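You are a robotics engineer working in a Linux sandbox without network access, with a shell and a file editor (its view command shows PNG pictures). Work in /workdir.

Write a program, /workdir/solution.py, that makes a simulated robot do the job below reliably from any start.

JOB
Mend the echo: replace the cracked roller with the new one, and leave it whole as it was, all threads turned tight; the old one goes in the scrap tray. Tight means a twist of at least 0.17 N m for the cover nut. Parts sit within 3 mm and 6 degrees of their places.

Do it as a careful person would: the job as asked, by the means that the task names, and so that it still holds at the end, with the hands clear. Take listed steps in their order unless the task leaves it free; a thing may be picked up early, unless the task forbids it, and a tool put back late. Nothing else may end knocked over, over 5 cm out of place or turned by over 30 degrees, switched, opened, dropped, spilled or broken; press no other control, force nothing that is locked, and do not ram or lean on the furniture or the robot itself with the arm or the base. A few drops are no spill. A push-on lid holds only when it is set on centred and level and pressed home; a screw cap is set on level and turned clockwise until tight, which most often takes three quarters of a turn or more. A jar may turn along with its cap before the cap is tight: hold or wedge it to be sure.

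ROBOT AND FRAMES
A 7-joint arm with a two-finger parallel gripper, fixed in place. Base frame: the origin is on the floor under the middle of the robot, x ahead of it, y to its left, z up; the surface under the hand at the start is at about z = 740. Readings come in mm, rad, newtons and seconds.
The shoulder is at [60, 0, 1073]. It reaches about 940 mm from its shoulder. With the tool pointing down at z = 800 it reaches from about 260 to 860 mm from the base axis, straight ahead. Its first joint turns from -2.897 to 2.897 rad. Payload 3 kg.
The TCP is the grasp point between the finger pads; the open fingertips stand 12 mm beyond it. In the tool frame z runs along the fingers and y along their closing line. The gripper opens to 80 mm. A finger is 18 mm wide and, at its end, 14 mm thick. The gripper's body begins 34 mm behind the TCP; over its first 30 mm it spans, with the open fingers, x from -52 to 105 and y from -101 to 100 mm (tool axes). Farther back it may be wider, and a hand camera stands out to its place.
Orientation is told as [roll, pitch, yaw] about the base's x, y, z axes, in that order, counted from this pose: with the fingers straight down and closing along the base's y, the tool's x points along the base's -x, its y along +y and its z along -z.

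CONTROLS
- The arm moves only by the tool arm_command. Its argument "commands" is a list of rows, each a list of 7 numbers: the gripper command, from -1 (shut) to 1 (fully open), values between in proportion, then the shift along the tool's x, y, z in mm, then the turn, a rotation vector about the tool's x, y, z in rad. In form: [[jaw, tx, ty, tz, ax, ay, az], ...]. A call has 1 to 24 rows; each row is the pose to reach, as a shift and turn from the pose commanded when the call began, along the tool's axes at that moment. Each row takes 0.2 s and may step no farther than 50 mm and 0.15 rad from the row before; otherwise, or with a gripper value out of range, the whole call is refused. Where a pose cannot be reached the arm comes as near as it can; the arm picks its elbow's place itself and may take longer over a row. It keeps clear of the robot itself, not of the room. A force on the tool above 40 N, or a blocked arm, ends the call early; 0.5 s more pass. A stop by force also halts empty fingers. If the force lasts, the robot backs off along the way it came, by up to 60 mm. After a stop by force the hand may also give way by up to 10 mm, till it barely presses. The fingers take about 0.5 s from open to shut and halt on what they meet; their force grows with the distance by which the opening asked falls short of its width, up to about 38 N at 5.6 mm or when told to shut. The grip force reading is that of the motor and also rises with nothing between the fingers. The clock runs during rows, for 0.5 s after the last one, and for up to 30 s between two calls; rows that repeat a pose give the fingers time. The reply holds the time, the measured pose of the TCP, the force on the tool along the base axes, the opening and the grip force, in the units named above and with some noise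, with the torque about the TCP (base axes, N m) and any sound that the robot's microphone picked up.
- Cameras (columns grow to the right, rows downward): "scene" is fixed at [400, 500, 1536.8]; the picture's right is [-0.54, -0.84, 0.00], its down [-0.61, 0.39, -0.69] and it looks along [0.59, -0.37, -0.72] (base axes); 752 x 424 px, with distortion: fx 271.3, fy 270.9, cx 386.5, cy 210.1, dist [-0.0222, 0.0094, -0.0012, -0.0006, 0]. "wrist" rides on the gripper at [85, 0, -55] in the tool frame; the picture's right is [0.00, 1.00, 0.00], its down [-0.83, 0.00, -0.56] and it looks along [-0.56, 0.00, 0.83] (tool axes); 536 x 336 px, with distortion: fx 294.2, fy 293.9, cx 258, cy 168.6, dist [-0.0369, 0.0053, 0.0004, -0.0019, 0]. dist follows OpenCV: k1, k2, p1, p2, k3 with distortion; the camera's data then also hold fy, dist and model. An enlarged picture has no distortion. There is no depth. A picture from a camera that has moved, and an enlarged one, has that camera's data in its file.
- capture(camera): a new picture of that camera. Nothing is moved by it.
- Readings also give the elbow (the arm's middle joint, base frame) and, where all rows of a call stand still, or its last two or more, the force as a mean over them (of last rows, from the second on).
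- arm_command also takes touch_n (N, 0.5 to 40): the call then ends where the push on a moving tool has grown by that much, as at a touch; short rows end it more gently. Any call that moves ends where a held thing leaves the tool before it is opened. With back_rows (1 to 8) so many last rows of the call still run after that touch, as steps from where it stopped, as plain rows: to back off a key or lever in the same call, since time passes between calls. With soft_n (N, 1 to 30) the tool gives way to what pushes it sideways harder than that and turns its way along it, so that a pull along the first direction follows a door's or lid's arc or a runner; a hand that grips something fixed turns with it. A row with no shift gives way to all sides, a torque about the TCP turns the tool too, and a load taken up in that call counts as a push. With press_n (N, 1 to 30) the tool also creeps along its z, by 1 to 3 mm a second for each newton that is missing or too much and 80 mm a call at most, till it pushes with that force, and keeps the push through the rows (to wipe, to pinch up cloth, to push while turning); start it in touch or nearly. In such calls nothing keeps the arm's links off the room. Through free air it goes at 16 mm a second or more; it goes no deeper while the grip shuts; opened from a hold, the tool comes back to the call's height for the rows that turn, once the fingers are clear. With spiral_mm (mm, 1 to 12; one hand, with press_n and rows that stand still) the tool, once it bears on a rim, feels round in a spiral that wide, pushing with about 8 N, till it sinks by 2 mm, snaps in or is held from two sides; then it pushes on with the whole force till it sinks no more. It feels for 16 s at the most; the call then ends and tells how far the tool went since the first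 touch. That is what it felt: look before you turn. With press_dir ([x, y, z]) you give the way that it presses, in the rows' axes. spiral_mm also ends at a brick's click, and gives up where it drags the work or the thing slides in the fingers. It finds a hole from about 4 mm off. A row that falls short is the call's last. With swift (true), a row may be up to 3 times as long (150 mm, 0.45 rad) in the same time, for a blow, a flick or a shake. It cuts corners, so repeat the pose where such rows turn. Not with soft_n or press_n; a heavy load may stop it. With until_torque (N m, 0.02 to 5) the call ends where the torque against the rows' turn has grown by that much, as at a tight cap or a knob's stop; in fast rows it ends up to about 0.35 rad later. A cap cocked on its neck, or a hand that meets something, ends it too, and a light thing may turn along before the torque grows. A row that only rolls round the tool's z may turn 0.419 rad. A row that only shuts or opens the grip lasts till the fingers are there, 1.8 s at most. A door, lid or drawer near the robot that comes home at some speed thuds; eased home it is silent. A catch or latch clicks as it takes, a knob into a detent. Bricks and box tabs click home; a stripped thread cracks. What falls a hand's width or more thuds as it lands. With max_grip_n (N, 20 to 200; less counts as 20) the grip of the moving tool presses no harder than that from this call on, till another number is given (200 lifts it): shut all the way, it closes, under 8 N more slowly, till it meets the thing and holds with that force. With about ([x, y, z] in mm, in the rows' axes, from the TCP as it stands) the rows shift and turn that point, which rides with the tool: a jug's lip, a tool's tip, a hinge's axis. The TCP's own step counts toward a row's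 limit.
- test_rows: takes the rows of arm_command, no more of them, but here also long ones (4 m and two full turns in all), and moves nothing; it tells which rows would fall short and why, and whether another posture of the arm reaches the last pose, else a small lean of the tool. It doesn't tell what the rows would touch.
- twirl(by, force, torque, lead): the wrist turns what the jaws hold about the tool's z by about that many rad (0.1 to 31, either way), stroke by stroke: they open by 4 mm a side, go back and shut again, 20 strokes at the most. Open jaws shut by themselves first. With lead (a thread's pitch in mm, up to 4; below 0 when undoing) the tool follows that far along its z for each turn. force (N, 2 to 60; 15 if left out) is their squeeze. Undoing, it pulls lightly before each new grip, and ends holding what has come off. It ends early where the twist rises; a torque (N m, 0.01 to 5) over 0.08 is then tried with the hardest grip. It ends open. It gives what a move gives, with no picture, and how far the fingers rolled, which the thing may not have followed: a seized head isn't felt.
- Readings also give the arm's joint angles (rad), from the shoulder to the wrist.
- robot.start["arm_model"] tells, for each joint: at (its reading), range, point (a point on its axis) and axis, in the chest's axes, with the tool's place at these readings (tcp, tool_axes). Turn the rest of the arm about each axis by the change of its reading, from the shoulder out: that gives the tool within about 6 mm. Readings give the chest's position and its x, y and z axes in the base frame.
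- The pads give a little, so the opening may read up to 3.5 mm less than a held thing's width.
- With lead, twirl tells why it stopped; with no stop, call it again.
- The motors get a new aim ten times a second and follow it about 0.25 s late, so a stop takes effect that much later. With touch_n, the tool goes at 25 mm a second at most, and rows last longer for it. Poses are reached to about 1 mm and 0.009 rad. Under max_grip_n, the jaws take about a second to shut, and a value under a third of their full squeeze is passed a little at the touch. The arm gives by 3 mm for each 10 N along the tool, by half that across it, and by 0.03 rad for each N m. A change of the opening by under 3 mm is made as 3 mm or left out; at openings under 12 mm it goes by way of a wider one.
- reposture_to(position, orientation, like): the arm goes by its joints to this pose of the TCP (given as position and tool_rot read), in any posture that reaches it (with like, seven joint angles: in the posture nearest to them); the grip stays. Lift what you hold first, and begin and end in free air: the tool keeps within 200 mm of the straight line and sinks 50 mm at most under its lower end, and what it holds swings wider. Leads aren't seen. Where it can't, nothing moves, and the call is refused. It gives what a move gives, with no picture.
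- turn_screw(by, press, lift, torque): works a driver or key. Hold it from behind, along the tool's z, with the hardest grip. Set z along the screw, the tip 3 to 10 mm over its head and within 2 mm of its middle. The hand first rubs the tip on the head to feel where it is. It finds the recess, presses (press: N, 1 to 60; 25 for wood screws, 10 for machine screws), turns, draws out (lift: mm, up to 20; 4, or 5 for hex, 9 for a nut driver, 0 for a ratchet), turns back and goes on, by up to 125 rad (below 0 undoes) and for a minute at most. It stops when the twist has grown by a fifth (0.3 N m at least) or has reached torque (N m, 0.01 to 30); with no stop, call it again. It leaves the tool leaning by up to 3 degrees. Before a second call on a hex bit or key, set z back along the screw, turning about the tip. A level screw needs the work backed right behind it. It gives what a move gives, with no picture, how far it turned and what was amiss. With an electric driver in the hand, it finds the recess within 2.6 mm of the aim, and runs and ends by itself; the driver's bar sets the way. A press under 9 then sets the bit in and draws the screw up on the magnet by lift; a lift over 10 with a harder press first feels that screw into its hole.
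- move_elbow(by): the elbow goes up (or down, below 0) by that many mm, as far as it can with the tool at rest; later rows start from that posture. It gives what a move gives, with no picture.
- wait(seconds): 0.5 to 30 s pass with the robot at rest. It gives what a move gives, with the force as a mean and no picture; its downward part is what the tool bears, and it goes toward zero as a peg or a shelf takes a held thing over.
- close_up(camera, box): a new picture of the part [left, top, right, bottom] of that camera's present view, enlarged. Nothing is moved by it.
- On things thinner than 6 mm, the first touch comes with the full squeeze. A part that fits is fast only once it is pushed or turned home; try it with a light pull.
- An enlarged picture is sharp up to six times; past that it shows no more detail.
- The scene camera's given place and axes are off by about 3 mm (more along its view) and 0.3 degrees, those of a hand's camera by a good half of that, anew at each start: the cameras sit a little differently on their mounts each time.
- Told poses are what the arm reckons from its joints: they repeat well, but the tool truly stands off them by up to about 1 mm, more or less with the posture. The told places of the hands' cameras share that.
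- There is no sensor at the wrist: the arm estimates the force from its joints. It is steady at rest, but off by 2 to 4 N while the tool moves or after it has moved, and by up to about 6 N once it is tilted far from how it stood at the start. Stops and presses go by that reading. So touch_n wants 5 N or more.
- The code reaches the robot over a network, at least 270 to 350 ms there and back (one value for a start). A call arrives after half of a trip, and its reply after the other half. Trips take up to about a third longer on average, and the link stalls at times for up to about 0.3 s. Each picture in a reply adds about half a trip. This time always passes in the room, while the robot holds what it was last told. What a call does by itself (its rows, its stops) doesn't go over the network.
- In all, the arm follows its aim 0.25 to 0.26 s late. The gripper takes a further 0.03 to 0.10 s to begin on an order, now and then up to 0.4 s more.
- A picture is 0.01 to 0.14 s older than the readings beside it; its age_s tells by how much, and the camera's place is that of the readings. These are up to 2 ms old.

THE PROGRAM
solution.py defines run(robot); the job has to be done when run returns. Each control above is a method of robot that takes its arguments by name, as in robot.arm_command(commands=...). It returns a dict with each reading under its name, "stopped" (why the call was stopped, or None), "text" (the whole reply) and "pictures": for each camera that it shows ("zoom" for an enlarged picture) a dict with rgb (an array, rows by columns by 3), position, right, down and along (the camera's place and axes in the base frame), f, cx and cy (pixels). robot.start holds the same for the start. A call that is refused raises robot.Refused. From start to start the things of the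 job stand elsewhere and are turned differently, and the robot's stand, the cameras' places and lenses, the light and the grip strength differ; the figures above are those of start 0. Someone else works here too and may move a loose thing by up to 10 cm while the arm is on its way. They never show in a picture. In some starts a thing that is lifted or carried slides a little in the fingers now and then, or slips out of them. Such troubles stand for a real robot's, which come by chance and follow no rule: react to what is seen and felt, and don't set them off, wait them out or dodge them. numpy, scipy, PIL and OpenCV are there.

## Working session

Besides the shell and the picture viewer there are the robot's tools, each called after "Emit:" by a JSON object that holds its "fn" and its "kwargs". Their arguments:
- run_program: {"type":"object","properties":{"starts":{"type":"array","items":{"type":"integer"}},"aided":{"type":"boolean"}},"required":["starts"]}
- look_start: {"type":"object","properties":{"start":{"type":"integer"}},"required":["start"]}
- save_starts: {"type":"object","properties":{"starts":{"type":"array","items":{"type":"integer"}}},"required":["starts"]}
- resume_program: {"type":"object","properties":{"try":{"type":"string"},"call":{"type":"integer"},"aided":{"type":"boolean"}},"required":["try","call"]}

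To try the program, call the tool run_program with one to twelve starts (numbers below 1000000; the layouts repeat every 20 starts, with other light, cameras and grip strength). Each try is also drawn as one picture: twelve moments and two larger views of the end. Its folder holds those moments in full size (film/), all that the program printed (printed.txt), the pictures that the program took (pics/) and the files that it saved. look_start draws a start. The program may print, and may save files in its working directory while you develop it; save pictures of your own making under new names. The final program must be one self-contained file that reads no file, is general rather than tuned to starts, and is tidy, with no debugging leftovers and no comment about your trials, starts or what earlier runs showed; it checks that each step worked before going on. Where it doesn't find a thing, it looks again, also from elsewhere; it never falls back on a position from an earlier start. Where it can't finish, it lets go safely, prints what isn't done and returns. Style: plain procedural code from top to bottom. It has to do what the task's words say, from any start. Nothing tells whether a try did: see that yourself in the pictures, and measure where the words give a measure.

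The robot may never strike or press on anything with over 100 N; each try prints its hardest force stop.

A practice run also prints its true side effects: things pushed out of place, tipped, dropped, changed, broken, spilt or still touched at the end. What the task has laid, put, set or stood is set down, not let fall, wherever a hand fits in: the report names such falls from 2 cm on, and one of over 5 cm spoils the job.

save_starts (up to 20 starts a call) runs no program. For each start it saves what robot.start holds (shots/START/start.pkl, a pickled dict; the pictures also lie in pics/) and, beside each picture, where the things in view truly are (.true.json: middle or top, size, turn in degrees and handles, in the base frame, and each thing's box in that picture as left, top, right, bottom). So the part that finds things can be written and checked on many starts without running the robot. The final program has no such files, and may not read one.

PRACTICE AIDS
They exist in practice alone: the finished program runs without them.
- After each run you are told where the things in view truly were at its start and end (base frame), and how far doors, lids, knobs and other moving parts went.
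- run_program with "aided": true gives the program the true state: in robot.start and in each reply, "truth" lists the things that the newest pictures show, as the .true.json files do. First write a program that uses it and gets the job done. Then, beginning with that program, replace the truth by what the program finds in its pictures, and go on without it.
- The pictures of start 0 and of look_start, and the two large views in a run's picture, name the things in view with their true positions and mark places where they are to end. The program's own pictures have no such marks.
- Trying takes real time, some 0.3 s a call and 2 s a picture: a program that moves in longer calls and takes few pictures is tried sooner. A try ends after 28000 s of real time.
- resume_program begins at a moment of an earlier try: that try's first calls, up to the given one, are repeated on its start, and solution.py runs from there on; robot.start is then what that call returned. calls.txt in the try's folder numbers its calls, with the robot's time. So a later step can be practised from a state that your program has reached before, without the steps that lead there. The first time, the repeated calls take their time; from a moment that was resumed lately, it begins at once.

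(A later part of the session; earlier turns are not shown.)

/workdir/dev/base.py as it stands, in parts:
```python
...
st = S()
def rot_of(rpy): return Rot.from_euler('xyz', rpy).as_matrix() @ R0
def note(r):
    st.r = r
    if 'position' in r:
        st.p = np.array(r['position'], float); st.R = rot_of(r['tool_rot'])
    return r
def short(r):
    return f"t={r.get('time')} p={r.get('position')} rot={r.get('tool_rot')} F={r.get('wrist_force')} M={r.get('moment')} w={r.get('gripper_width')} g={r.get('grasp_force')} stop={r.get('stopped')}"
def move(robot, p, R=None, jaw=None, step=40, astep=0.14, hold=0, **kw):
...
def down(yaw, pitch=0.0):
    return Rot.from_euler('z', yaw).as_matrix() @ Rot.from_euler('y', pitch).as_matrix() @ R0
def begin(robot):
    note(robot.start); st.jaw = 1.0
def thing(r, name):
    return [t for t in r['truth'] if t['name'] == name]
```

View /workdir/runs/002_start1/pics/001_zoom.png

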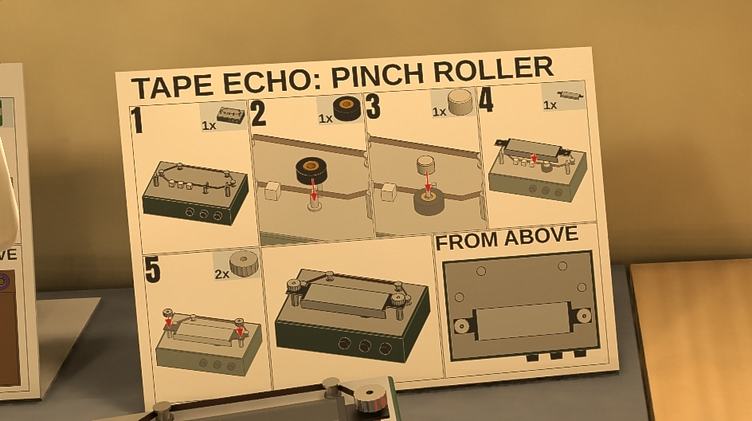

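```bash
cd /workdir; cat > dev/mont.py <<'EOF'
import sys, cv2, numpy as np
# mont.py out cols scale files...
out, cols, sc = sys.argv[1], int(sys.argv[2]), float(sys.argv[3])
ims=[cv2.imread(f) for f in sys.argv[4:]]
h=max(i.shape[0] for i in ims); w=max(i.shape[1] for i in ims)
L=[]
for f,i in zip(sys.argv[4:],ims):
    c=np.zeros((h,w,3),np.uint8); c[:i.shape[0],:i.shape[1]]=i
    c=cv2.resize(c,None,fx=sc,fy=sc,interpolation=cv2.INTER_AREA if sc<1 else cv2.INTER_CUBIC)
    cv2.putText(c,'/'.join(f.split('/')[-3:]).replace('/pics','').replace('.png',''),(3,12),0,0.4,(0,255,255),1); L.append(c)
while len(L)%cols: L.append(np.zeros_like(L[0]))
cv2.imwrite(out,np.vstack([np.hstack(L[i:i+cols]) for i in range(0,len(L),cols)]))
EOF
cd runs/002_start1/pics; python3 ../../../dev/mont.py /workdir/pics/m.jpg 3 1 003_wrist.png 004_zoom.png 005_zoom.png 008_wrist.png 009_zoom.png 010_zoom.png 012_wrist.png 013_zoom.png 014_zoom.png; cat 009_zoom.json
```

```text
{"position": [538.1, 122.4, 998.9], "right": [-0.8272, 0.562, 0.0003], "down": [0.4647, 0.6838, 0.5625], "along": [0.3159, 0.4654, -0.8268], "f": 564.2, "cx": 512.3, "cy": 254.4, "age_s": 0.054}
```

View /workdir/pics/m.jpg

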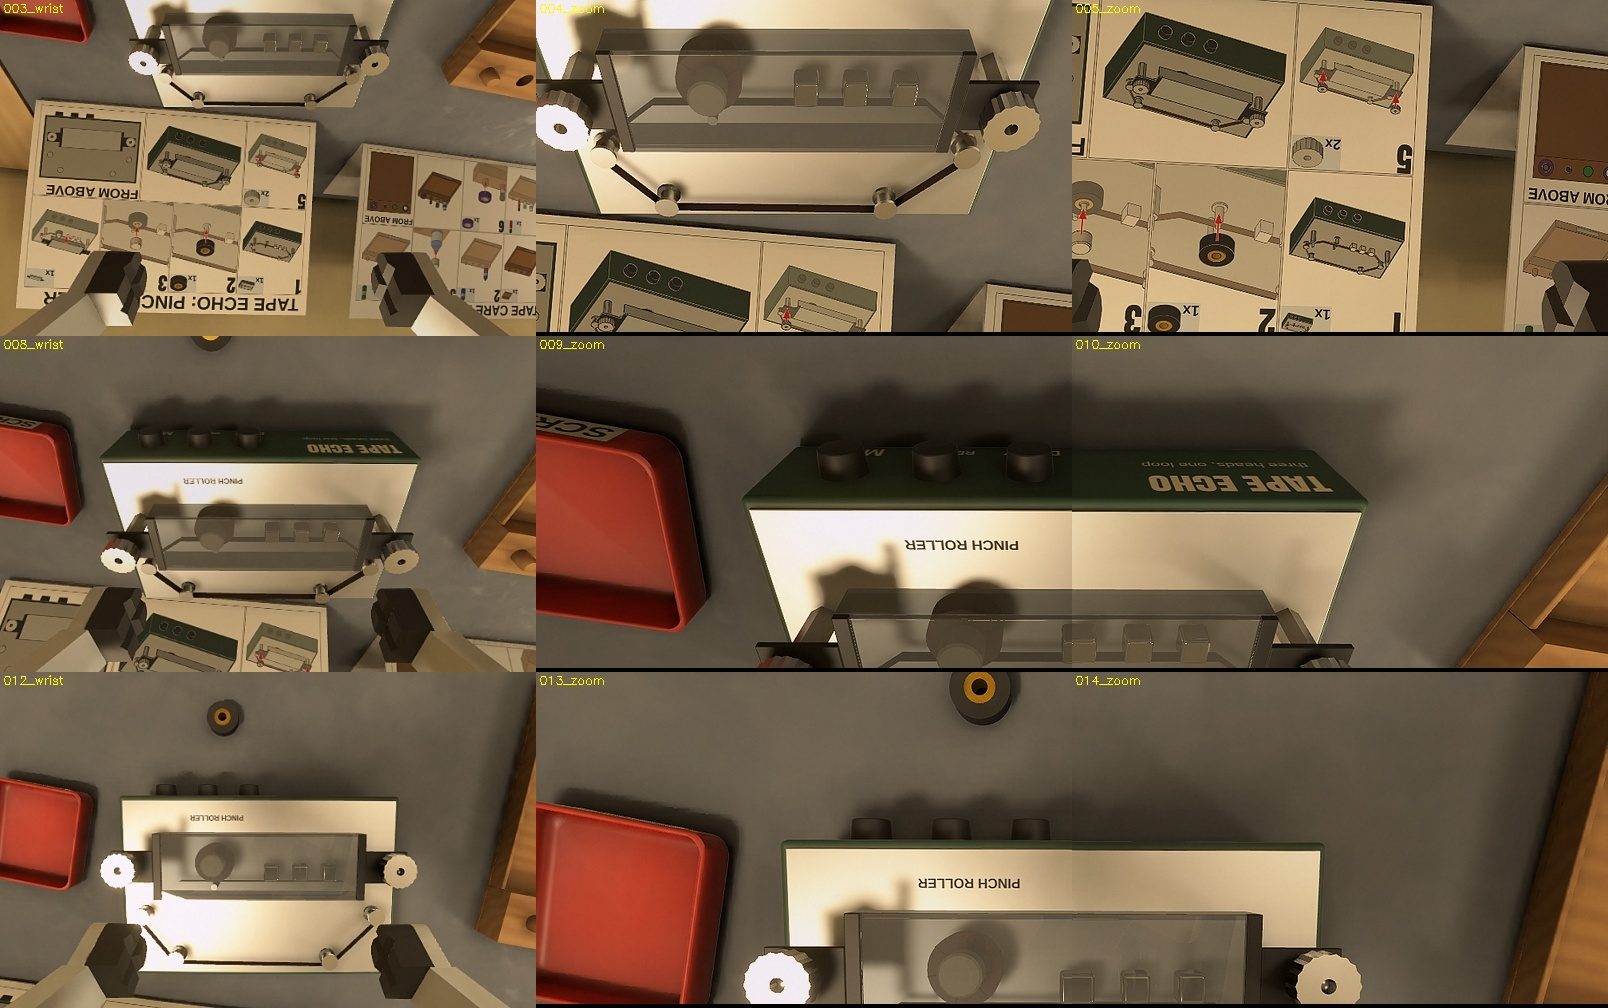

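```bash
cd /workdir; cat >> dev/base.py <<'EOF'
def project(pic, P):
    d = np.array(P, float) - pic['position']
    x = d @ pic['right'] / (d @ pic['along']); y = d @ pic['down'] / (d @ pic['along'])
    if 'dist' in pic:
        k1,k2,p1,p2,k3 = pic['dist']; r2 = x*x+y*y; s = 1+k1*r2+k2*r2*r2
        x, y = x*s+2*p1*x*y+p2*(r2+2*x*x), y*s+p1*(r2+2*y*y)+2*p2*x*y
    return np.array([pic['f']*x+pic['cx'], pic.get('fy',pic['f'])*y+pic['cy']])
def wristcam(robot):
    w = robot.start['pictures']['wrist']; Rs = rot_of(robot.start['tool_rot']); ps = np.array(robot.start['position'])
    c = {k: w[k] for k in ('f','cx','cy','fy','dist')}
    c['position'] = st.p + st.R @ Rs.T @ (w['position']-ps)
    for k in ('right','down','along'): c[k] = st.R @ Rs.T @ w[k]
    return c
def zoom(robot, P, z):
    u = project(wristcam(robot), P); w, h = 536/z, 336/z
    l = float(np.clip(u[0]-w/2, 0, 536-w)); t = float(np.clip(u[1]-h/2, 0, 336-h))
    return robot.close_up(camera='wrist', box=[round(l), round(t), round(l+w), round(t+h)])
EOF
cat dev/base.py > solution.py; cat >> solution.py <<'EOF'
def run(robot):
    begin(robot)
    e = thing(robot.start,'head cover')[0]
    c = np.array(e['centre']); yaw = np.radians(e['yaw'])
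    ex = np.array([np.cos(yaw), np.sin(yaw),0]); ey = np.array([-np.sin(yaw), np.cos(yaw),0]); ez=np.array([0,0,1.])
    r = move(robot, c + [0,0,218] - 60*ey, down(yaw+np.pi/2, -0.4))
    for b in ([160,195,250,251],[95,195,185,251],[20,200,110,256],[230,135,320,191],[30,120,140,189],[235,195,325,251]):
        robot.close_up(camera='wrist', box=b)
    r = move(robot, c + [0,0,60] - 60*ey+40*ex, down(yaw+np.pi/2, -0.35)); print(short(r))
    robot.capture(camera='wrist')
    zoom(robot, c+35*ex+[0,0,-15], 3)
    zoom(robot, c+97.5*ex+[0,0,10], 3)
    r = move(robot, c + [0,0,80] - 0*ey+60*ex, down(yaw+np.pi/2, 0.55)); print(short(r))
    robot.capture(camera='wrist')
    zoom(robot, c+35*ex+[0,0,-15], 3)
    zoom(robot, c+97.5*ex+[0,0,10], 3)
EOF
```

```text
(no output)
```

Emit:
{"fn": "run_program", "kwargs": {"starts": [1], "aided": true}}

```text
start 1: the program ran to its end; ended at 13 s after 15 calls; force stops 0; side effects: none; picture: runs/003_start1/film.png
truly, at the start (base frame, mm): tape echo middle [631.0, 260.0, 794.0], turned -34.0 degrees; new roller middle [574.0, 113.0, 747.0], turned -79.0 degrees; head cover middle [620.0, 244.0, 826.0], turned -34.0 degrees; cover nut middle [539.0, 299.0, 844.0], turned -34.0 degrees; cover nut middle [701.0, 189.0, 844.0], turned -34.0 degrees; scrap tray top [799.0, 99.0, 744.0], turned -45.0 degrees; caddy middle [293.0, 434.0, 766.0], turned -45.0 degrees
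truly, at the end (base frame, mm): tape echo middle [631.0, 260.0, 794.0], turned -34.0 degrees; new roller middle [574.0, 113.0, 747.0], turned -79.0 degrees; head cover middle [620.0, 244.0, 826.0], turned -34.0 degrees; cover nut middle [539.0, 299.0, 844.0], turned -34.0 degrees; cover nut middle [701.0, 189.0, 844.0], turned -34.0 degrees; scrap tray top [799.0, 99.0, 744.0], turned -45.0 degrees; scrap tray middle [799.0, 99.0, 753.0], turned -45.0 degrees; echo leaflet middle [874.0, 389.0, 873.0], turned -41.0 degrees
t=7.4 p=[619.2, 171.9, 885.4] rot=[0.002, -0.345, 0.974] F=[-1.0, -1.8, 0.6] M=[0.11, -0.18, -0.08] w=80.0 g=0.0 stop=None
t=11.6 p=[669.6, 209.4, 906.3] rot=[0.002, 0.545, 0.97] F=[-1.4, -2.1, -1.8] M=[0.3, -0.1, 0.07] w=80.0 g=0.1 stop=None
```

```bash
cd /workdir/runs/003_start1/pics; python3 ../../../dev/mont.py /workdir/pics/m.jpg 3 1 $(ls *.png | tail -n +3)
```

```text
(no output)
```

View /workdir/pics/m.jpg

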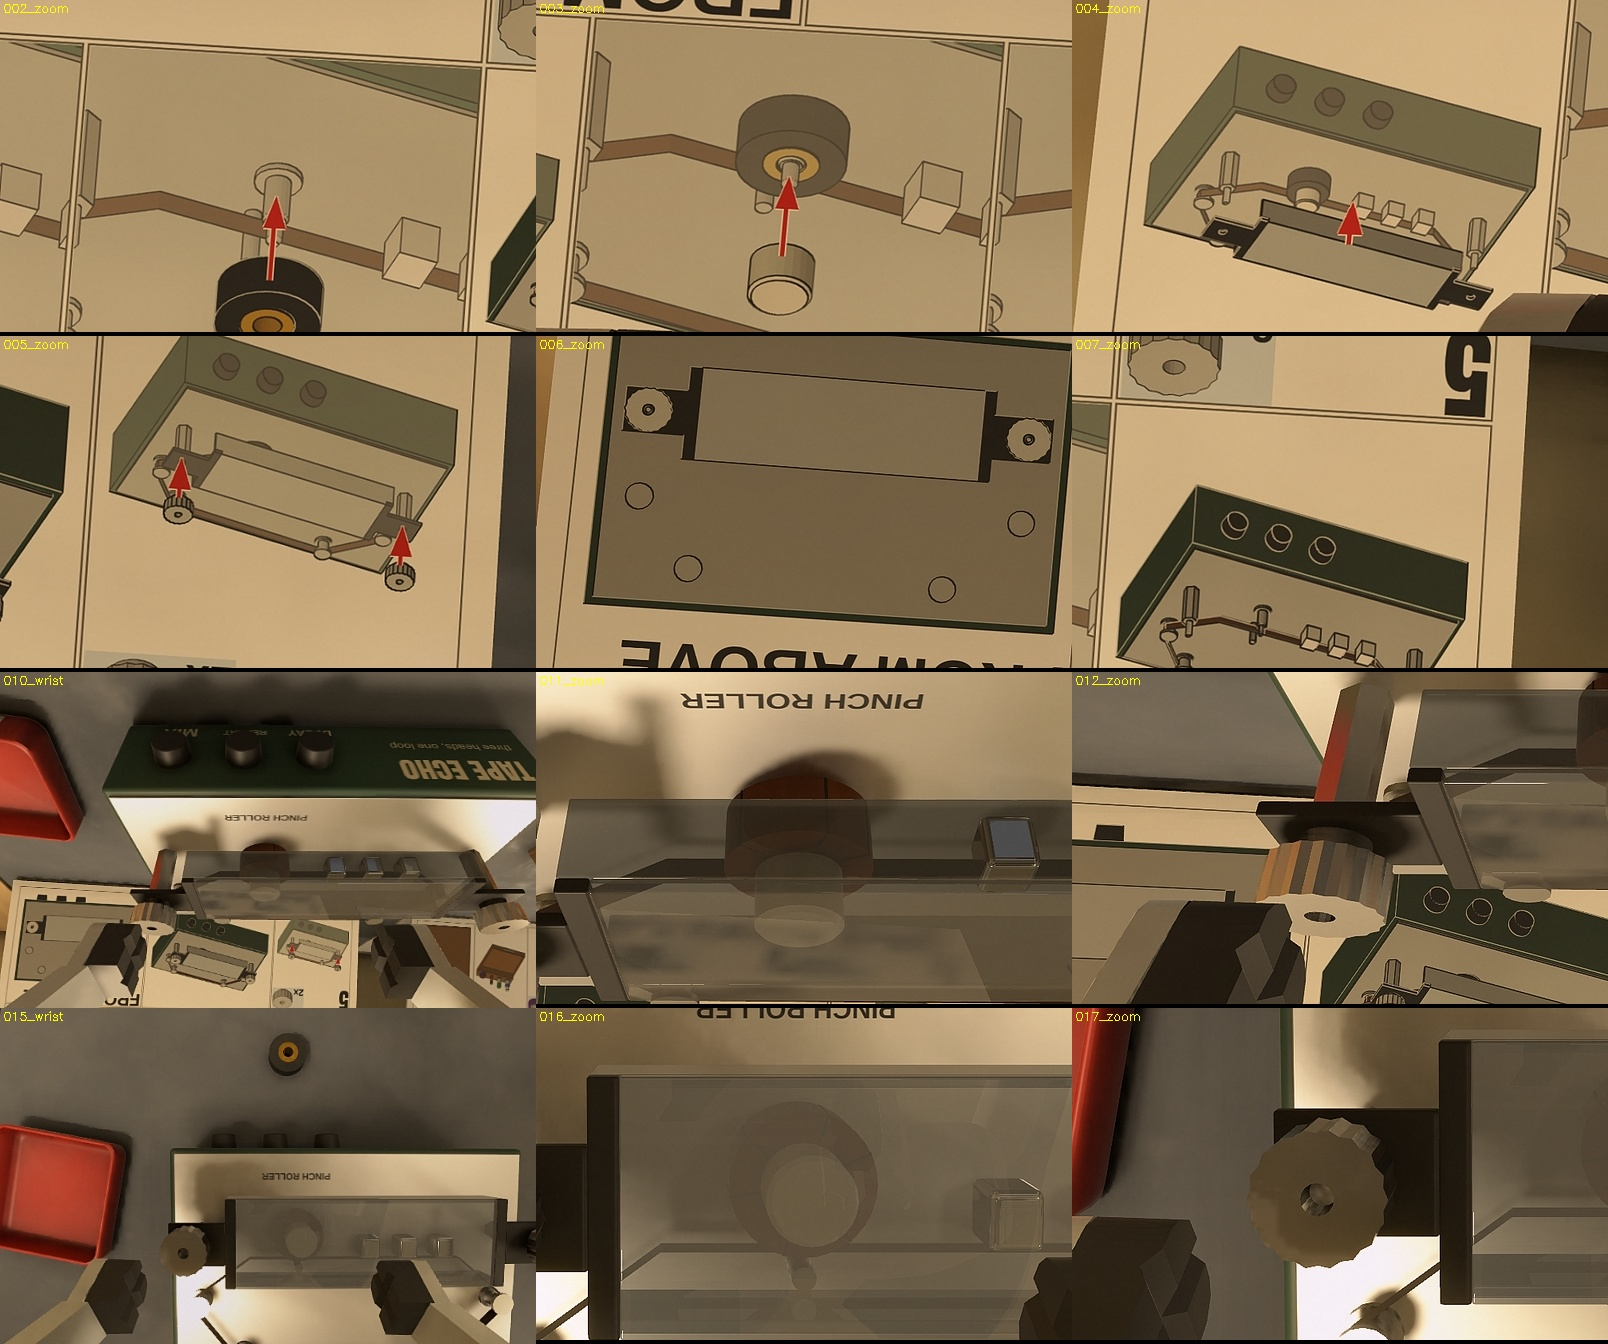

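```bash
cd /workdir; cat >> dev/base.py <<'EOF'
def jaw_of(w): return float(np.clip(w/40-1,-1,1))
def grip(robot, w, n=1, **kw):
    st.jaw = jaw_of(w)
    return note(robot.arm_command(commands=[[st.jaw,0,0,0,0,0,0]]*n, **kw))
def tr(r, names=('cover nut','head cover','cracked roller','new roller','tape echo','roller cap')):
    for t in r.get('truth',[]): 
        if t['name'] not in ('caddy','echo leaflet','scrap tray','duster'): print('     ',t)
EOF
cat dev/base.py > solution.py; cat >> solution.py <<'EOF'
def run(robot):
    begin(robot)
    e = thing(robot.start,'head cover')[0]
    c = np.array(e['centre']); yaw = np.radians(e['yaw'])
    ex = np.array([np.cos(yaw), np.sin(yaw),0]); ey = np.array([-np.sin(yaw), np.cos(yaw),0]); ez=np.array([0,0,1.])
    for k,n in enumerate(thing(robot.start,'cover nut')):
        p = np.array(n['centre']); p[2] = 851
        R = down(yaw+np.pi/2)
        r = move(robot, p+[0,0,50], R, jaw=jaw_of(44)); print(short(r))
        r = move(robot, p+[0,0,20], R); print(short(r))
        robot.capture(camera='wrist')
        r = move(robot, p, R, touch_n=8); print(short(r))
        robot.capture(camera='wrist')
        r = grip(robot, 0, max_grip_n=20); print(short(r))
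        robot.capture(camera='wrist')
        for i in range(3):
            r = note(robot.twirl(by=-31, force=20, lead=-1.0)); print(r['text'])
            tr(robot.capture(camera='wrist'))
            if r['gripper_width']<26: break
        st.jaw=-1
        r = move(robot, st.p+[0,0,40], touch_n=10); print(short(r))
        tr(robot.capture(camera='wrist'))
        zoom(robot, p+[0,0,-10], 3)
        q = c - 150*ey + (-70 if k==0 else 70)*ex; q[2]=900
        r = move(robot, q, R); print(short(r))
        r = move(robot, q*[1,1,0]+[0,0,770], R); print(short(r))
        r = move(robot, q*[1,1,0]+[0,0,750], R, touch_n=6); print(short(r))
        r = grip(robot, 44); print(short(r))
        r = move(robot, st.p+[0,0,60]); print(short(r))
        tr(robot.capture(camera='wrist'))
        r = move(robot, q); print(short(r))
EOF
```

```text
(no output)
```

Emit:
{"fn": "run_program", "kwargs": {"starts": [8], "aided": true}}

```text
start 8: the program ran to its end; ended at 215 s after 42 calls; force stops 0; side effects: none; picture: runs/004_start8/film.png
truly, at the start (base frame, mm): tape echo middle [661.0, 388.0, 794.0], turned -67.0 degrees; new roller middle [471.0, 246.0, 747.0], turned 109.0 degrees; head cover middle [643.0, 380.0, 826.0], turned -67.0 degrees; cover nut middle [604.0, 470.0, 844.0], turned -67.0 degrees; cover nut middle [682.0, 290.0, 844.0], turned -67.0 degrees; cracked roller middle [657.0, 347.0, 811.0], turned -67.0 degrees; scrap tray top [785.0, 184.0, 744.0], turned 16.0 degrees
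truly, at the end (base frame, mm): tape echo middle [661.0, 388.0, 794.0], turned -67.0 degrees; new roller middle [471.0, 246.0, 747.0], turned 109.0 degrees; head cover middle [643.0, 380.0, 826.0], turned -67.0 degrees; cover nut middle [573.0, 448.0, 809.0], turned 1.0 degrees; cover nut middle [682.0, 291.0, 844.0], turned -67.0 degrees; scrap tray top [785.0, 184.0, 744.0], turned 16.0 degrees; caddy middle [328.0, 540.0, 766.0], turned -45.0 degrees; scrap tray middle [785.0, 184.0, 753.0], turned 16.0 degrees; echo leaflet middle [876.0, 533.0, 873.0], turned -44.0 degrees
, 'tilt': 0, 'foot_top_z': [802.0, 817.0]}
      {'name': 'cover nut', 'centre': [682.0, 291.0, 844.0], 'size': [24.0, 24.0, 15.0], 'yaw': -67.0, 'tilt': 0, 'foot_top_z': [836.0, 851.0]}
t=206.9 p=[495.2, 377.3, 940.3] rot=[0.002, 0.007, -1.152] F=[0.1, -0.2, -0.7] M=[0.1, -0.12, -0.25] w=0.0 g=0.0 stop=None
      {'name': 'tape echo', 'centre': [661.0, 388.0, 794.0], 'size': [240.0, 171.0, 107.0], 'yaw': -67.0, 'tilt': 0, 'foot_top_z': [740.0, 847.0]}
      {'name': 'new roller', 'centre': [471.0, 246.0, 747.0], 'size': [31.0, 31.0, 14.0], 'yaw': 109.0, 'tilt': 0, 'foot_top_z': [740.0, 754.0]}
      {'name': 'head cover', 'centre': [643.0, 380.0, 826.0], 'size': [220.0, 50.0, 20.0], 'yaw': -67.0, 'tilt': 0, 'foot_top_z': [816.0, 836.0]}
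      {'name': 'cover nut', 'centre': [573.0, 448.0, 809.0], 'size': [24.0, 24.0, 15.0], 'yaw': 1.0, 'tilt': 0, 'foot_top_z': [802.0, 817.0]}
      {'name': 'cover nut', 'centre': [682.0, 291.0, 844.0], 'size': [24.0, 24.0, 15.0], 'yaw': -67.0, 'tilt': 0, 'foot_top_z': [836.0, 851.0]}
t=209.0 p=[495.2, 376.0, 939.9] rot=[0.002, 0.007, -1.152] F=[-0.5, 0.8, 0.0] M=[-0.08, -0.01, -0.07] w=0.0 g=0.1 stop=None
t=210.0 p=[494.3, 375.3, 939.2] rot=[0.002, 0.007, -1.152] F=[-0.6, 1.0, -0.3] M=[-0.04, 0.03, -0.11] w=0.0 g=0.0 stop=None
t=211.0 p=[493.3, 375.5, 938.0] rot=[0.002, 0.007, -1.143] F=[0.0, 0.6, 0.0] M=[-0.05, 0.14, -0.01] w=0.0 g=0.1 stop=None
t=212.3 p=[493.3, 375.6, 938.0] rot=[0.002, 0.007, -1.143] F=[0.0, 0.6, 0.1] M=[-0.03, 0.14, -0.01] w=43.7 g=0.1 stop=None
t=213.5 p=[493.6, 375.3, 998.5] rot=[0.004, 0.004, -1.145] F=[0.0, 0.1, -0.8] M=[-0.01, -0.04, -0.07] w=43.7 g=0.0 stop=None
      {'name': 'tape echo', 'centre': [661.0, 388.0, 794.0], 'size': [240.0, 171.0, 107.0], 'yaw': -67.0, 'tilt': 0, 'foot_top_z': [740.0, 847.0]}
      {'name': 'new roller', 'centre': [471.0, 246.0, 747.0], 'size': [31.0, 31.0, 14.0], 'yaw': 109.0, 'tilt': 0, 'foot_top_z': [740.0, 754.0]}
      {'name': 'head cover', 'centre': [643.0, 380.0, 826.0], 'size': [220.0, 50.0, 20.0], 'yaw': -67.0, 'tilt': 0, 'foot_top_z': [816.0, 836.0]}
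      {'name': 'cover nut', 'centre': [573.0, 448.0, 809.0], 'size': [24.0, 24.0, 15.0], 'yaw': 1.0, 'tilt': 0, 'foot_top_z': [802.0, 817.0]}
      {'name': 'cover nut', 'centre': [682.0, 291.0, 844.0], 'size': [24.0, 24.0, 15.0], 'yaw': -67.0, 'tilt': 0, 'foot_top_z': [836.0, 851.0]}
t=215.2 p=[496.7, 361.6, 985.8] rot=[0.004, 0.004, -1.152] F=[-0.4, 0.4, -0.3] M=[0.03, -0.08, 0.06] w=43.7 g=0.1 stop=None
```

```bash
cd /workdir/runs/004_start8; grep -v "^      {" printed.txt | grep -v -E "chest|elbow|joints allow" | cut -c1-260 | head -70
```

```text
t=3.9 p=[604.4, 469.7, 900.8] rot=[-0.002, 0.004, 0.399] F=[-0.8, -0.1, 0.4] M=[-0.03, -0.07, -0.04] w=44.1 g=0.1 stop=None
t=4.9 p=[604.5, 470.9, 872.0] rot=[0.001, -0.005, 0.407] F=[0.4, -0.3, 0.2] M=[0.1, 0.09, 0.04] w=44.1 g=0.1 stop=None
t=7.1 p=[603.8, 469.2, 850.2] rot=[0.002, -0.004, 0.396] F=[0.1, -0.2, 1.9] M=[0.12, 0.02, 0.17] w=44.1 g=0.1 stop=None
t=9.7 p=[603.5, 469.6, 850.3] rot=[0.002, 0.002, 0.396] F=[0.1, -0.2, 2.3] M=[0.11, 0.03, 0.16] w=23.4 g=18.2 stop=None
time: 75.7
position: [603.9, 469.9, 852.0]
tool_rot: [0.011, 0.003, -1.867]
wrist_force: [-0.1, -0.8, -0.2]
mean force: [-0.07, -0.8, -0.21]
moment: [0.1, -0.05, -0.02]
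gripper_width: 37.4
grasp_force: 0.0
joint angles: [0.143, 0.969, 0.771, 1.445, -0.745, 1.025, -3.328]
fingers rolled: -16.581
strokes: 6
time: 150.2
position: [604.2, 470.6, 854.1]
tool_rot: [0.0, 0.005, -1.861]
wrist_force: [0.1, -0.1, 0.0]
mean force: [0.1, -0.15, 0.05]
moment: [0.06, -0.04, -0.1]
gripper_width: 37.1
grasp_force: 0.0
joint angles: [0.157, 0.958, 0.754, 1.438, -0.71, 1.025, -3.353]
fingers rolled: -15.708
strokes: 6
time: 181.2
position: [603.3, 470.0, 860.3]
tool_rot: [0.0, 0.007, -1.861]
wrist_force: [-0.2, 0.8, -1.5]
moment: [-0.1, -0.16, -0.12]
gripper_width: 23.0
grasp_force: 18.8
joint angles: [0.154, 0.944, 0.756, 1.449, -0.702, 1.025, -3.356]
fingers rolled: -6.283
strokes: 3
stopped: it has come off its thread and is still held
t=184.2 p=[603.2, 469.8, 900.8] rot=[0.0, 0.007, -1.861] F=[-0.3, 0.4, -0.9] M=[-0.09, -0.12, -0.1] w=23.0 g=18.4 stop=None
t=187.3 p=[573.5, 447.1, 899.8] rot=[0.0, 0.001, -1.295] F=[-0.9, 1.7, -0.2] M=[-0.11, -0.13, 0.03] w=23.0 g=18.5 stop=None
t=188.3 p=[573.1, 447.5, 899.7] rot=[0.0, 0.003, -1.297] F=[-0.8, 1.6, -0.2] M=[-0.1, -0.11, 0.02] w=23.0 g=19.1 stop=None
t=189.4 p=[573.1, 447.5, 899.7] rot=[0.0, 0.003, -1.297] F=[-0.8, 1.6, -0.1] M=[-0.1, -0.1, 0.03] w=23.0 g=18.5 stop=None
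t=190.6 p=[573.2, 447.5, 899.8] rot=[0.0, 0.003, -1.297] F=[-0.8, 1.6, 0.2] M=[-0.09, -0.11, 0.03] w=44.1 g=0.1 stop=None
t=191.8 p=[573.8, 446.5, 949.5] rot=[0.002, 0.007, -1.306] F=[-0.2, 0.6, -0.4] M=[-0.1, -0.1, -0.05] w=44.1 g=0.1 stop=None
t=194.0 p=[476.9, 385.1, 900.4] rot=[0.004, 0.007, -1.306] F=[0.5, 0.9, 0.6] M=[0.01, 0.06, 0.06] w=44.1 g=0.2 stop=None
t=195.2 p=[495.3, 376.5, 900.5] rot=[0.002, 0.007, -1.15] F=[0.5, 0.8, 0.1] M=[-0.18, 0.06, 0.14] w=44.1 g=0.0 stop=None
t=196.2 p=[495.1, 376.7, 900.6] rot=[0.002, 0.007, -1.152] F=[0.5, 0.8, 0.2] M=[-0.17, 0.06, 0.14] w=44.1 g=0.1 stop=None
t=197.8 p=[495.1, 376.7, 900.6] rot=[0.002, 0.007, -1.152] F=[0.4, 0.8, 0.2] M=[-0.18, 0.06, 0.14] w=44.1 g=0.0 stop=None
t=201.1 p=[495.1, 376.7, 900.6] rot=[0.002, 0.007, -1.152] F=[0.4, 0.8, 0.1] M=[-0.18, 0.05, 0.14] w=0.0 g=0.1 stop=None
time: 204.0
position: [495.1, 376.7, 900.6]
tool_rot: [0.002, 0.007, -1.152]
wrist_force: [0.4, 0.8, 0.1]
mean force: [0.41, 0.83, 0.11]
moment: [-0.18, 0.06, 0.12]
gripper_width: 0.0
grasp_force: 0.2
joint angles: [-0.529, 1.496, 1.607, 2.014, -1.485, 1.566, -3.646]
fingers rolled: 0.0
strokes: 0
stopped: the jaws are shut, and hold nothing
t=206.9 p=[495.2, 377.3, 940.3] rot=[0.002, 0.007, -1.152] F=[0.1, -0.2, -0.7] M=[0.1, -0.12, -0.25] w=0.0 g=0.0 stop=None
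t=209.0 p=[495.2, 376.0, 939.9] rot=[0.002, 0.007, -1.152] F=[-0.5, 0.8, 0.0] M=[-0.08, -0.01, -0.07] w=0.0 g=0.1 stop=None
t=210.0 p=[494.3, 375.3, 939.2] rot=[0.002, 0.007, -1.152] F=[-0.6, 1.0, -0.3] M=[-0.04, 0.03, -0.11] w=0.0 g=0.0 stop=None
t=211.0 p=[493.3, 375.5, 938.0] rot=[0.002, 0.007, -1.143] F=[0.0, 0.6, 0.0] M=[-0.05, 0.14, -0.01] w=0.0 g=0.1 stop=None
t=212.3 p=[493.3, 375.6, 938.0] rot=[0.002, 0.007, -1.143] F=[0.0, 0.6, 0.1] M=[-0.03, 0.14, -0.01] w=43.7 g=0.1 stop=None
t=213.5 p=[493.6, 375.3, 998.5] rot=[0.004, 0.004, -1.145] F=[0.0, 0.1, -0.8] M=[-0.01, -0.04, -0.07] w=43.7 g=0.0 stop=None
t=215.2 p=[496.7, 361.6, 985.8] rot=[0.004, 0.004, -1.152] F=[-0.4, 0.4, -0.3] M=[0.03, -0.08, 0.06] w=43.7 g=0.1 stop=None
```

View /workdir/runs/004_start8/film.png

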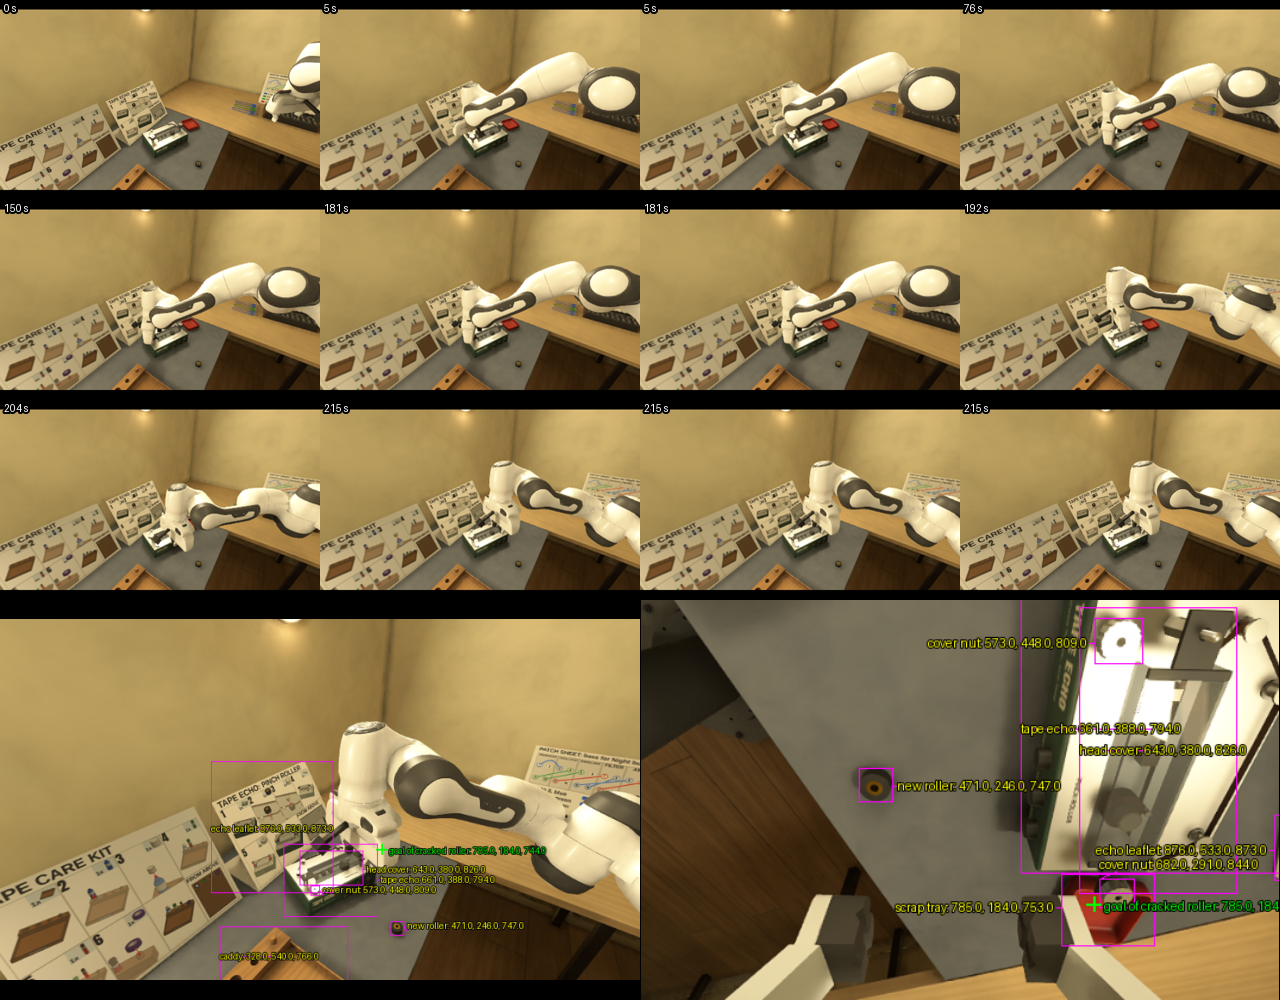

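```bash
cd /workdir; cat > dev/base.py <<'EOF'
import numpy as np, cv2, pickle
from scipy.spatial.transform import Rotation as Rot
R0 = np.diag([-1.0, 1.0, -1.0])
class S: pass
st = S()
def rot_of(rpy): return Rot.from_euler('xyz', rpy).as_matrix() @ R0
def wrap(a): return (a+np.pi)%(2*np.pi)-np.pi
def note(r):
    st.r = r
    if 'position' in r:
        st.p = np.array(r['position'], float); st.R = rot_of(r['tool_rot']); st.q=np.array(r['joint angles']); st.rpy=np.array(r['tool_rot'])
    return r
def short(r):
    return f"t={r.get('time')} p={r.get('position')} rot={r.get('tool_rot')} F={r.get('wrist_force')} M={r.get('moment')} w={r.get('gripper_width')} g={r.get('grasp_force')} q={np.round(r.get('joint angles'),2).tolist()} stop={r.get('stopped')}" + ''.join(f' {k}={r[k]}' for k in r if k not in ('stopped', 'text', 'time', 'position', 'tool_rot', 'wrist_force', 'moment', 'gripper_width', 'grasp_force', 'joint angles', 'elbow', "joints allow a turn about the tool's z of", 'chest position', 'chest axes', 'truth', 'pictures'))
def down(yaw, pitch=0.0):
    return Rot.from_euler('z', yaw).as_matrix() @ Rot.from_euler('y', pitch).as_matrix() @ R0
def send(robot, rows, **kw):
    return note(robot.arm_command(commands=[[float(x) for x in q] for q in rows], **kw))
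def move(robot, p, yaw=None, pitch=0.0, jaw=None, step=40, astep=0.14, hold=0, **kw):
    if jaw is not None: st.jaw = jaw
    p = np.array(p, float)
    if yaw is None: yaw = st.rpy[2]
    for _ in range(5):
        daz = wrap(np.arctan2(p[1],p[0]-60)-np.arctan2(st.p[1],st.p[0]-60))
        dy = min((wrap(yaw-st.rpy[2])+k*2*np.pi for k in (-1,0,1)), key=lambda d: abs(st.q[6]+daz-d+0.785))
        if abs(wrap(yaw-st.rpy[2]))<0.2: dy = wrap(yaw-st.rpy[2])
        drpy = np.array([-st.rpy[0], pitch-st.rpy[1], dy])
        d = st.R.T @ (p - st.p)
        n = int(max(1, np.ceil(np.linalg.norm(d)/step), np.ceil(np.linalg.norm(drpy)/astep)))
        m = min(n, 24-hold, max(1,int(n*2.8/max(abs(dy),1e-6))))
        rows = [[st.jaw, *(d*i/n), *Rot.from_matrix(st.R.T @ rot_of(st.rpy+drpy*i/n)).as_rotvec()] for i in range(1, m+1)]
        if m == n: rows += [rows[-1]]*hold
        r = send(robot, rows, **kw)
        if m == n or r['stopped']: return r
def begin(robot):
    note(robot.start); st.jaw = 1.0
def thing(r, name):
    return [t for t in r['truth'] if t['name'] == name]
def project(pic, P):
    d = np.array(P, float) - pic['position']
    x = d @ pic['right'] / (d @ pic['along']); y = d @ pic['down'] / (d @ pic['along'])
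    if 'dist' in pic:
        k1,k2,p1,p2,k3 = pic['dist']; r2 = x*x+y*y; s = 1+k1*r2+k2*r2*r2
        x, y = x*s+2*p1*x*y+p2*(r2+2*x*x), y*s+p1*(r2+2*y*y)+2*p2*x*y
    return np.array([pic['f']*x+pic['cx'], pic.get('fy',pic['f'])*y+pic['cy']])
def zoom(robot, P, z):
    u = project(robot.capture(camera='wrist')['pictures']['wrist'], P); w, h = 536/z, 336/z
    l = float(np.clip(u[0]-w/2, 0, 536-w)); t = float(np.clip(u[1]-h/2, 0, 336-h))
    return robot.close_up(camera='wrist', box=[round(l), round(t), round(l+w), round(t+h)])
def jaw_of(w): return float(np.clip(w/40-1,-1,1))
def grip(robot, w, n=1, **kw):
    st.jaw = jaw_of(w)
    return send(robot, [[st.jaw,0,0,0,0,0,0]]*n, **kw)
def tr(r):
    for t in r.get('truth',[]): 
        if t['name'] not in ('caddy','echo leaflet','scrap tray','duster'): print('     ',t['name'],t.get('centre'),t.get('size'),t.get('yaw'),t.get('tilt'),t.get('foot_top_z'))
def P(r): print(short(r)); return r
EOF
cat dev/base.py > solution.py; cat >> solution.py <<'EOF'
def run(robot):
    begin(robot)
    e = thing(robot.start,'head cover')[0]
    c = np.array(e['centre']); yaw = np.radians(e['yaw'])
    ex = np.array([np.cos(yaw), np.sin(yaw),0]); ey = np.array([-np.sin(yaw), np.cos(yaw),0]); ez=np.array([0,0,1.])
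    Y = yaw+np.pi/2
    for tgt in (c+[0,0,100], c+[30,20,70], c+[30,20,50]):
        print('target',tgt,Y)
        for i in range(4): P(move(robot, tgt, Y))
    print('small steps')
    for i in range(8): P(send(robot, [[1,0.3,0,0,0,0,0]]))
    for i in range(8): P(send(robot, [[1,-0.3,0,0,0,0,0]]))
    for i in range(3): P(send(robot, [[1,0,0,0,0,0,0]]*3))
    print('down steps')
    for i in range(4): P(send(robot, [[1,0,0,3,0,0,0]]))
EOF
```

```text
(no output)
```

Emit:
{"fn": "run_program", "kwargs": {"starts": [8], "aided": true}}

```text
start 8: the program ran to its end; ended at 40 s after 35 calls; force stops 0; side effects: none; picture: runs/005_start8/film.png
truly, at the start (base frame, mm): tape echo middle [661.0, 388.0, 794.0], turned -67.0 degrees; new roller middle [471.0, 246.0, 747.0], turned 109.0 degrees; head cover middle [643.0, 380.0, 826.0], turned -67.0 degrees; cover nut middle [604.0, 470.0, 844.0], turned -67.0 degrees; cover nut middle [682.0, 290.0, 844.0], turned -67.0 degrees; cracked roller middle [657.0, 347.0, 811.0], turned -67.0 degrees; scrap tray top [785.0, 184.0, 744.0], turned 16.0 degrees
truly, at the end (base frame, mm): tape echo middle [661.0, 388.0, 794.0], turned -67.0 degrees; new roller middle [471.0, 246.0, 747.0], turned 109.0 degrees; head cover middle [643.0, 380.0, 826.0], turned -67.0 degrees; cover nut middle [604.0, 470.0, 844.0], turned -67.0 degrees; cover nut middle [682.0, 290.0, 844.0], turned -67.0 degrees; scrap tray top [785.0, 184.0, 744.0], turned 16.0 degrees; echo leaflet middle [876.0, 533.0, 873.0], turned -44.0 degrees; scrap tray middle [785.0, 184.0, 753.0], turned 16.0 degrees; caddy middle [328.0, 540.0, 766.0], turned -45.0 degrees
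1 q=[0.36, 0.8, 0.29, 1.41, -0.25, 0.96, 0.3] stop=None
t=25.4 p=[670.9, 399.4, 875.9] rot=[0.002, -0.002, 0.402] F=[0.3, 1.0, 0.2] M=[-0.06, 0.07, 0.05] w=80.0 g=0.1 q=[0.36, 0.8, 0.29, 1.41, -0.25, 0.96, 0.3] stop=None
t=26.5 p=[670.9, 399.4, 875.9] rot=[0.002, -0.002, 0.402] F=[0.3, 0.9, 0.2] M=[-0.02, 0.07, 0.06] w=80.0 g=0.1 q=[0.36, 0.8, 0.29, 1.41, -0.25, 0.96, 0.3] stop=None
t=27.5 p=[672.0, 399.1, 875.8] rot=[0.002, -0.002, 0.402] F=[0.0, 0.8, 0.0] M=[-0.06, 0.11, 0.07] w=80.0 g=0.1 q=[0.36, 0.81, 0.29, 1.4, -0.25, 0.96, 0.3] stop=None
t=28.6 p=[672.0, 400.3, 875.9] rot=[0.002, -0.002, 0.402] F=[-0.1, 0.8, -0.3] M=[-0.14, 0.06, -0.01] w=80.0 g=0.0 q=[0.36, 0.81, 0.29, 1.4, -0.25, 0.97, 0.3] stop=None
t=29.6 p=[672.0, 400.3, 875.9] rot=[0.002, -0.002, 0.402] F=[-0.2, 0.8, -0.3] M=[-0.15, 0.07, 0.0] w=80.0 g=0.1 q=[0.36, 0.81, 0.29, 1.4, -0.25, 0.97, 0.3] stop=None
t=30.6 p=[672.0, 400.2, 875.9] rot=[0.002, -0.002, 0.402] F=[-0.1, 0.8, -0.3] M=[-0.14, 0.08, 0.0] w=80.0 g=0.0 q=[0.36, 0.81, 0.29, 1.4, -0.25, 0.97, 0.3] stop=None
t=31.7 p=[672.9, 399.9, 875.7] rot=[0.002, -0.002, 0.402] F=[-0.6, 1.1, -0.5] M=[-0.13, 0.06, -0.02] w=80.0 g=0.2 q=[0.36, 0.81, 0.29, 1.39, -0.25, 0.97, 0.3] stop=None
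t=33.1 p=[672.8, 399.9, 875.8] rot=[0.002, -0.002, 0.402] F=[-0.6, 1.1, -0.4] M=[-0.15, 0.04, -0.01] w=80.0 g=0.2 q=[0.36, 0.81, 0.29, 1.39, -0.25, 0.97, 0.3] stop=None mean force=[-0.54, 1.11, -0.44]
t=34.5 p=[672.8, 399.9, 875.8] rot=[0.002, -0.002, 0.402] F=[-0.6, 1.1, -0.4] M=[-0.14, 0.04, -0.02] w=80.0 g=0.1 q=[0.36, 0.81, 0.29, 1.39, -0.25, 0.97, 0.3] stop=None mean force=[-0.54, 1.11, -0.42]
t=36.0 p=[672.8, 399.9, 875.8] rot=[0.002, -0.002, 0.402] F=[-0.5, 1.1, -0.4] M=[-0.14, 0.06, -0.02] w=80.0 g=0.0 q=[0.36, 0.81, 0.29, 1.39, -0.25, 0.97, 0.3] stop=None mean force=[-0.54, 1.1, -0.4]
down steps
t=37.0 p=[673.1, 399.9, 873.3] rot=[0.002, -0.002, 0.402] F=[-0.5, 0.9, 0.1] M=[-0.07, 0.03, 0.16] w=80.0 g=0.0 q=[0.36, 0.82, 0.29, 1.39, -0.25, 0.96, 0.3] stop=None
t=38.0 p=[672.9, 399.7, 869.9] rot=[0.002, -0.002, 0.402] F=[-0.5, 1.0, 0.7] M=[-0.05, 0.0, 0.12] w=80.0 g=0.0 q=[0.36, 0.82, 0.28, 1.39, -0.25, 0.96, 0.3] stop=None
t=39.1 p=[673.1, 399.9, 867.0] rot=[0.002, -0.002, 0.402] F=[-0.6, 0.6, 1.0] M=[-0.02, -0.14, 0.1] w=80.0 g=0.1 q=[0.36, 0.83, 0.28, 1.39, -0.25, 0.96, 0.3] stop=None
t=40.1 p=[672.9, 399.8, 863.8] rot=[0.002, -0.002, 0.402] F=[-0.8, 0.5, 0.9] M=[-0.05, -0.16, 0.07] w=80.0 g=0.1 q=[0.37, 0.83, 0.28, 1.39, -0.25, 0.95, 0.3] stop=None
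```

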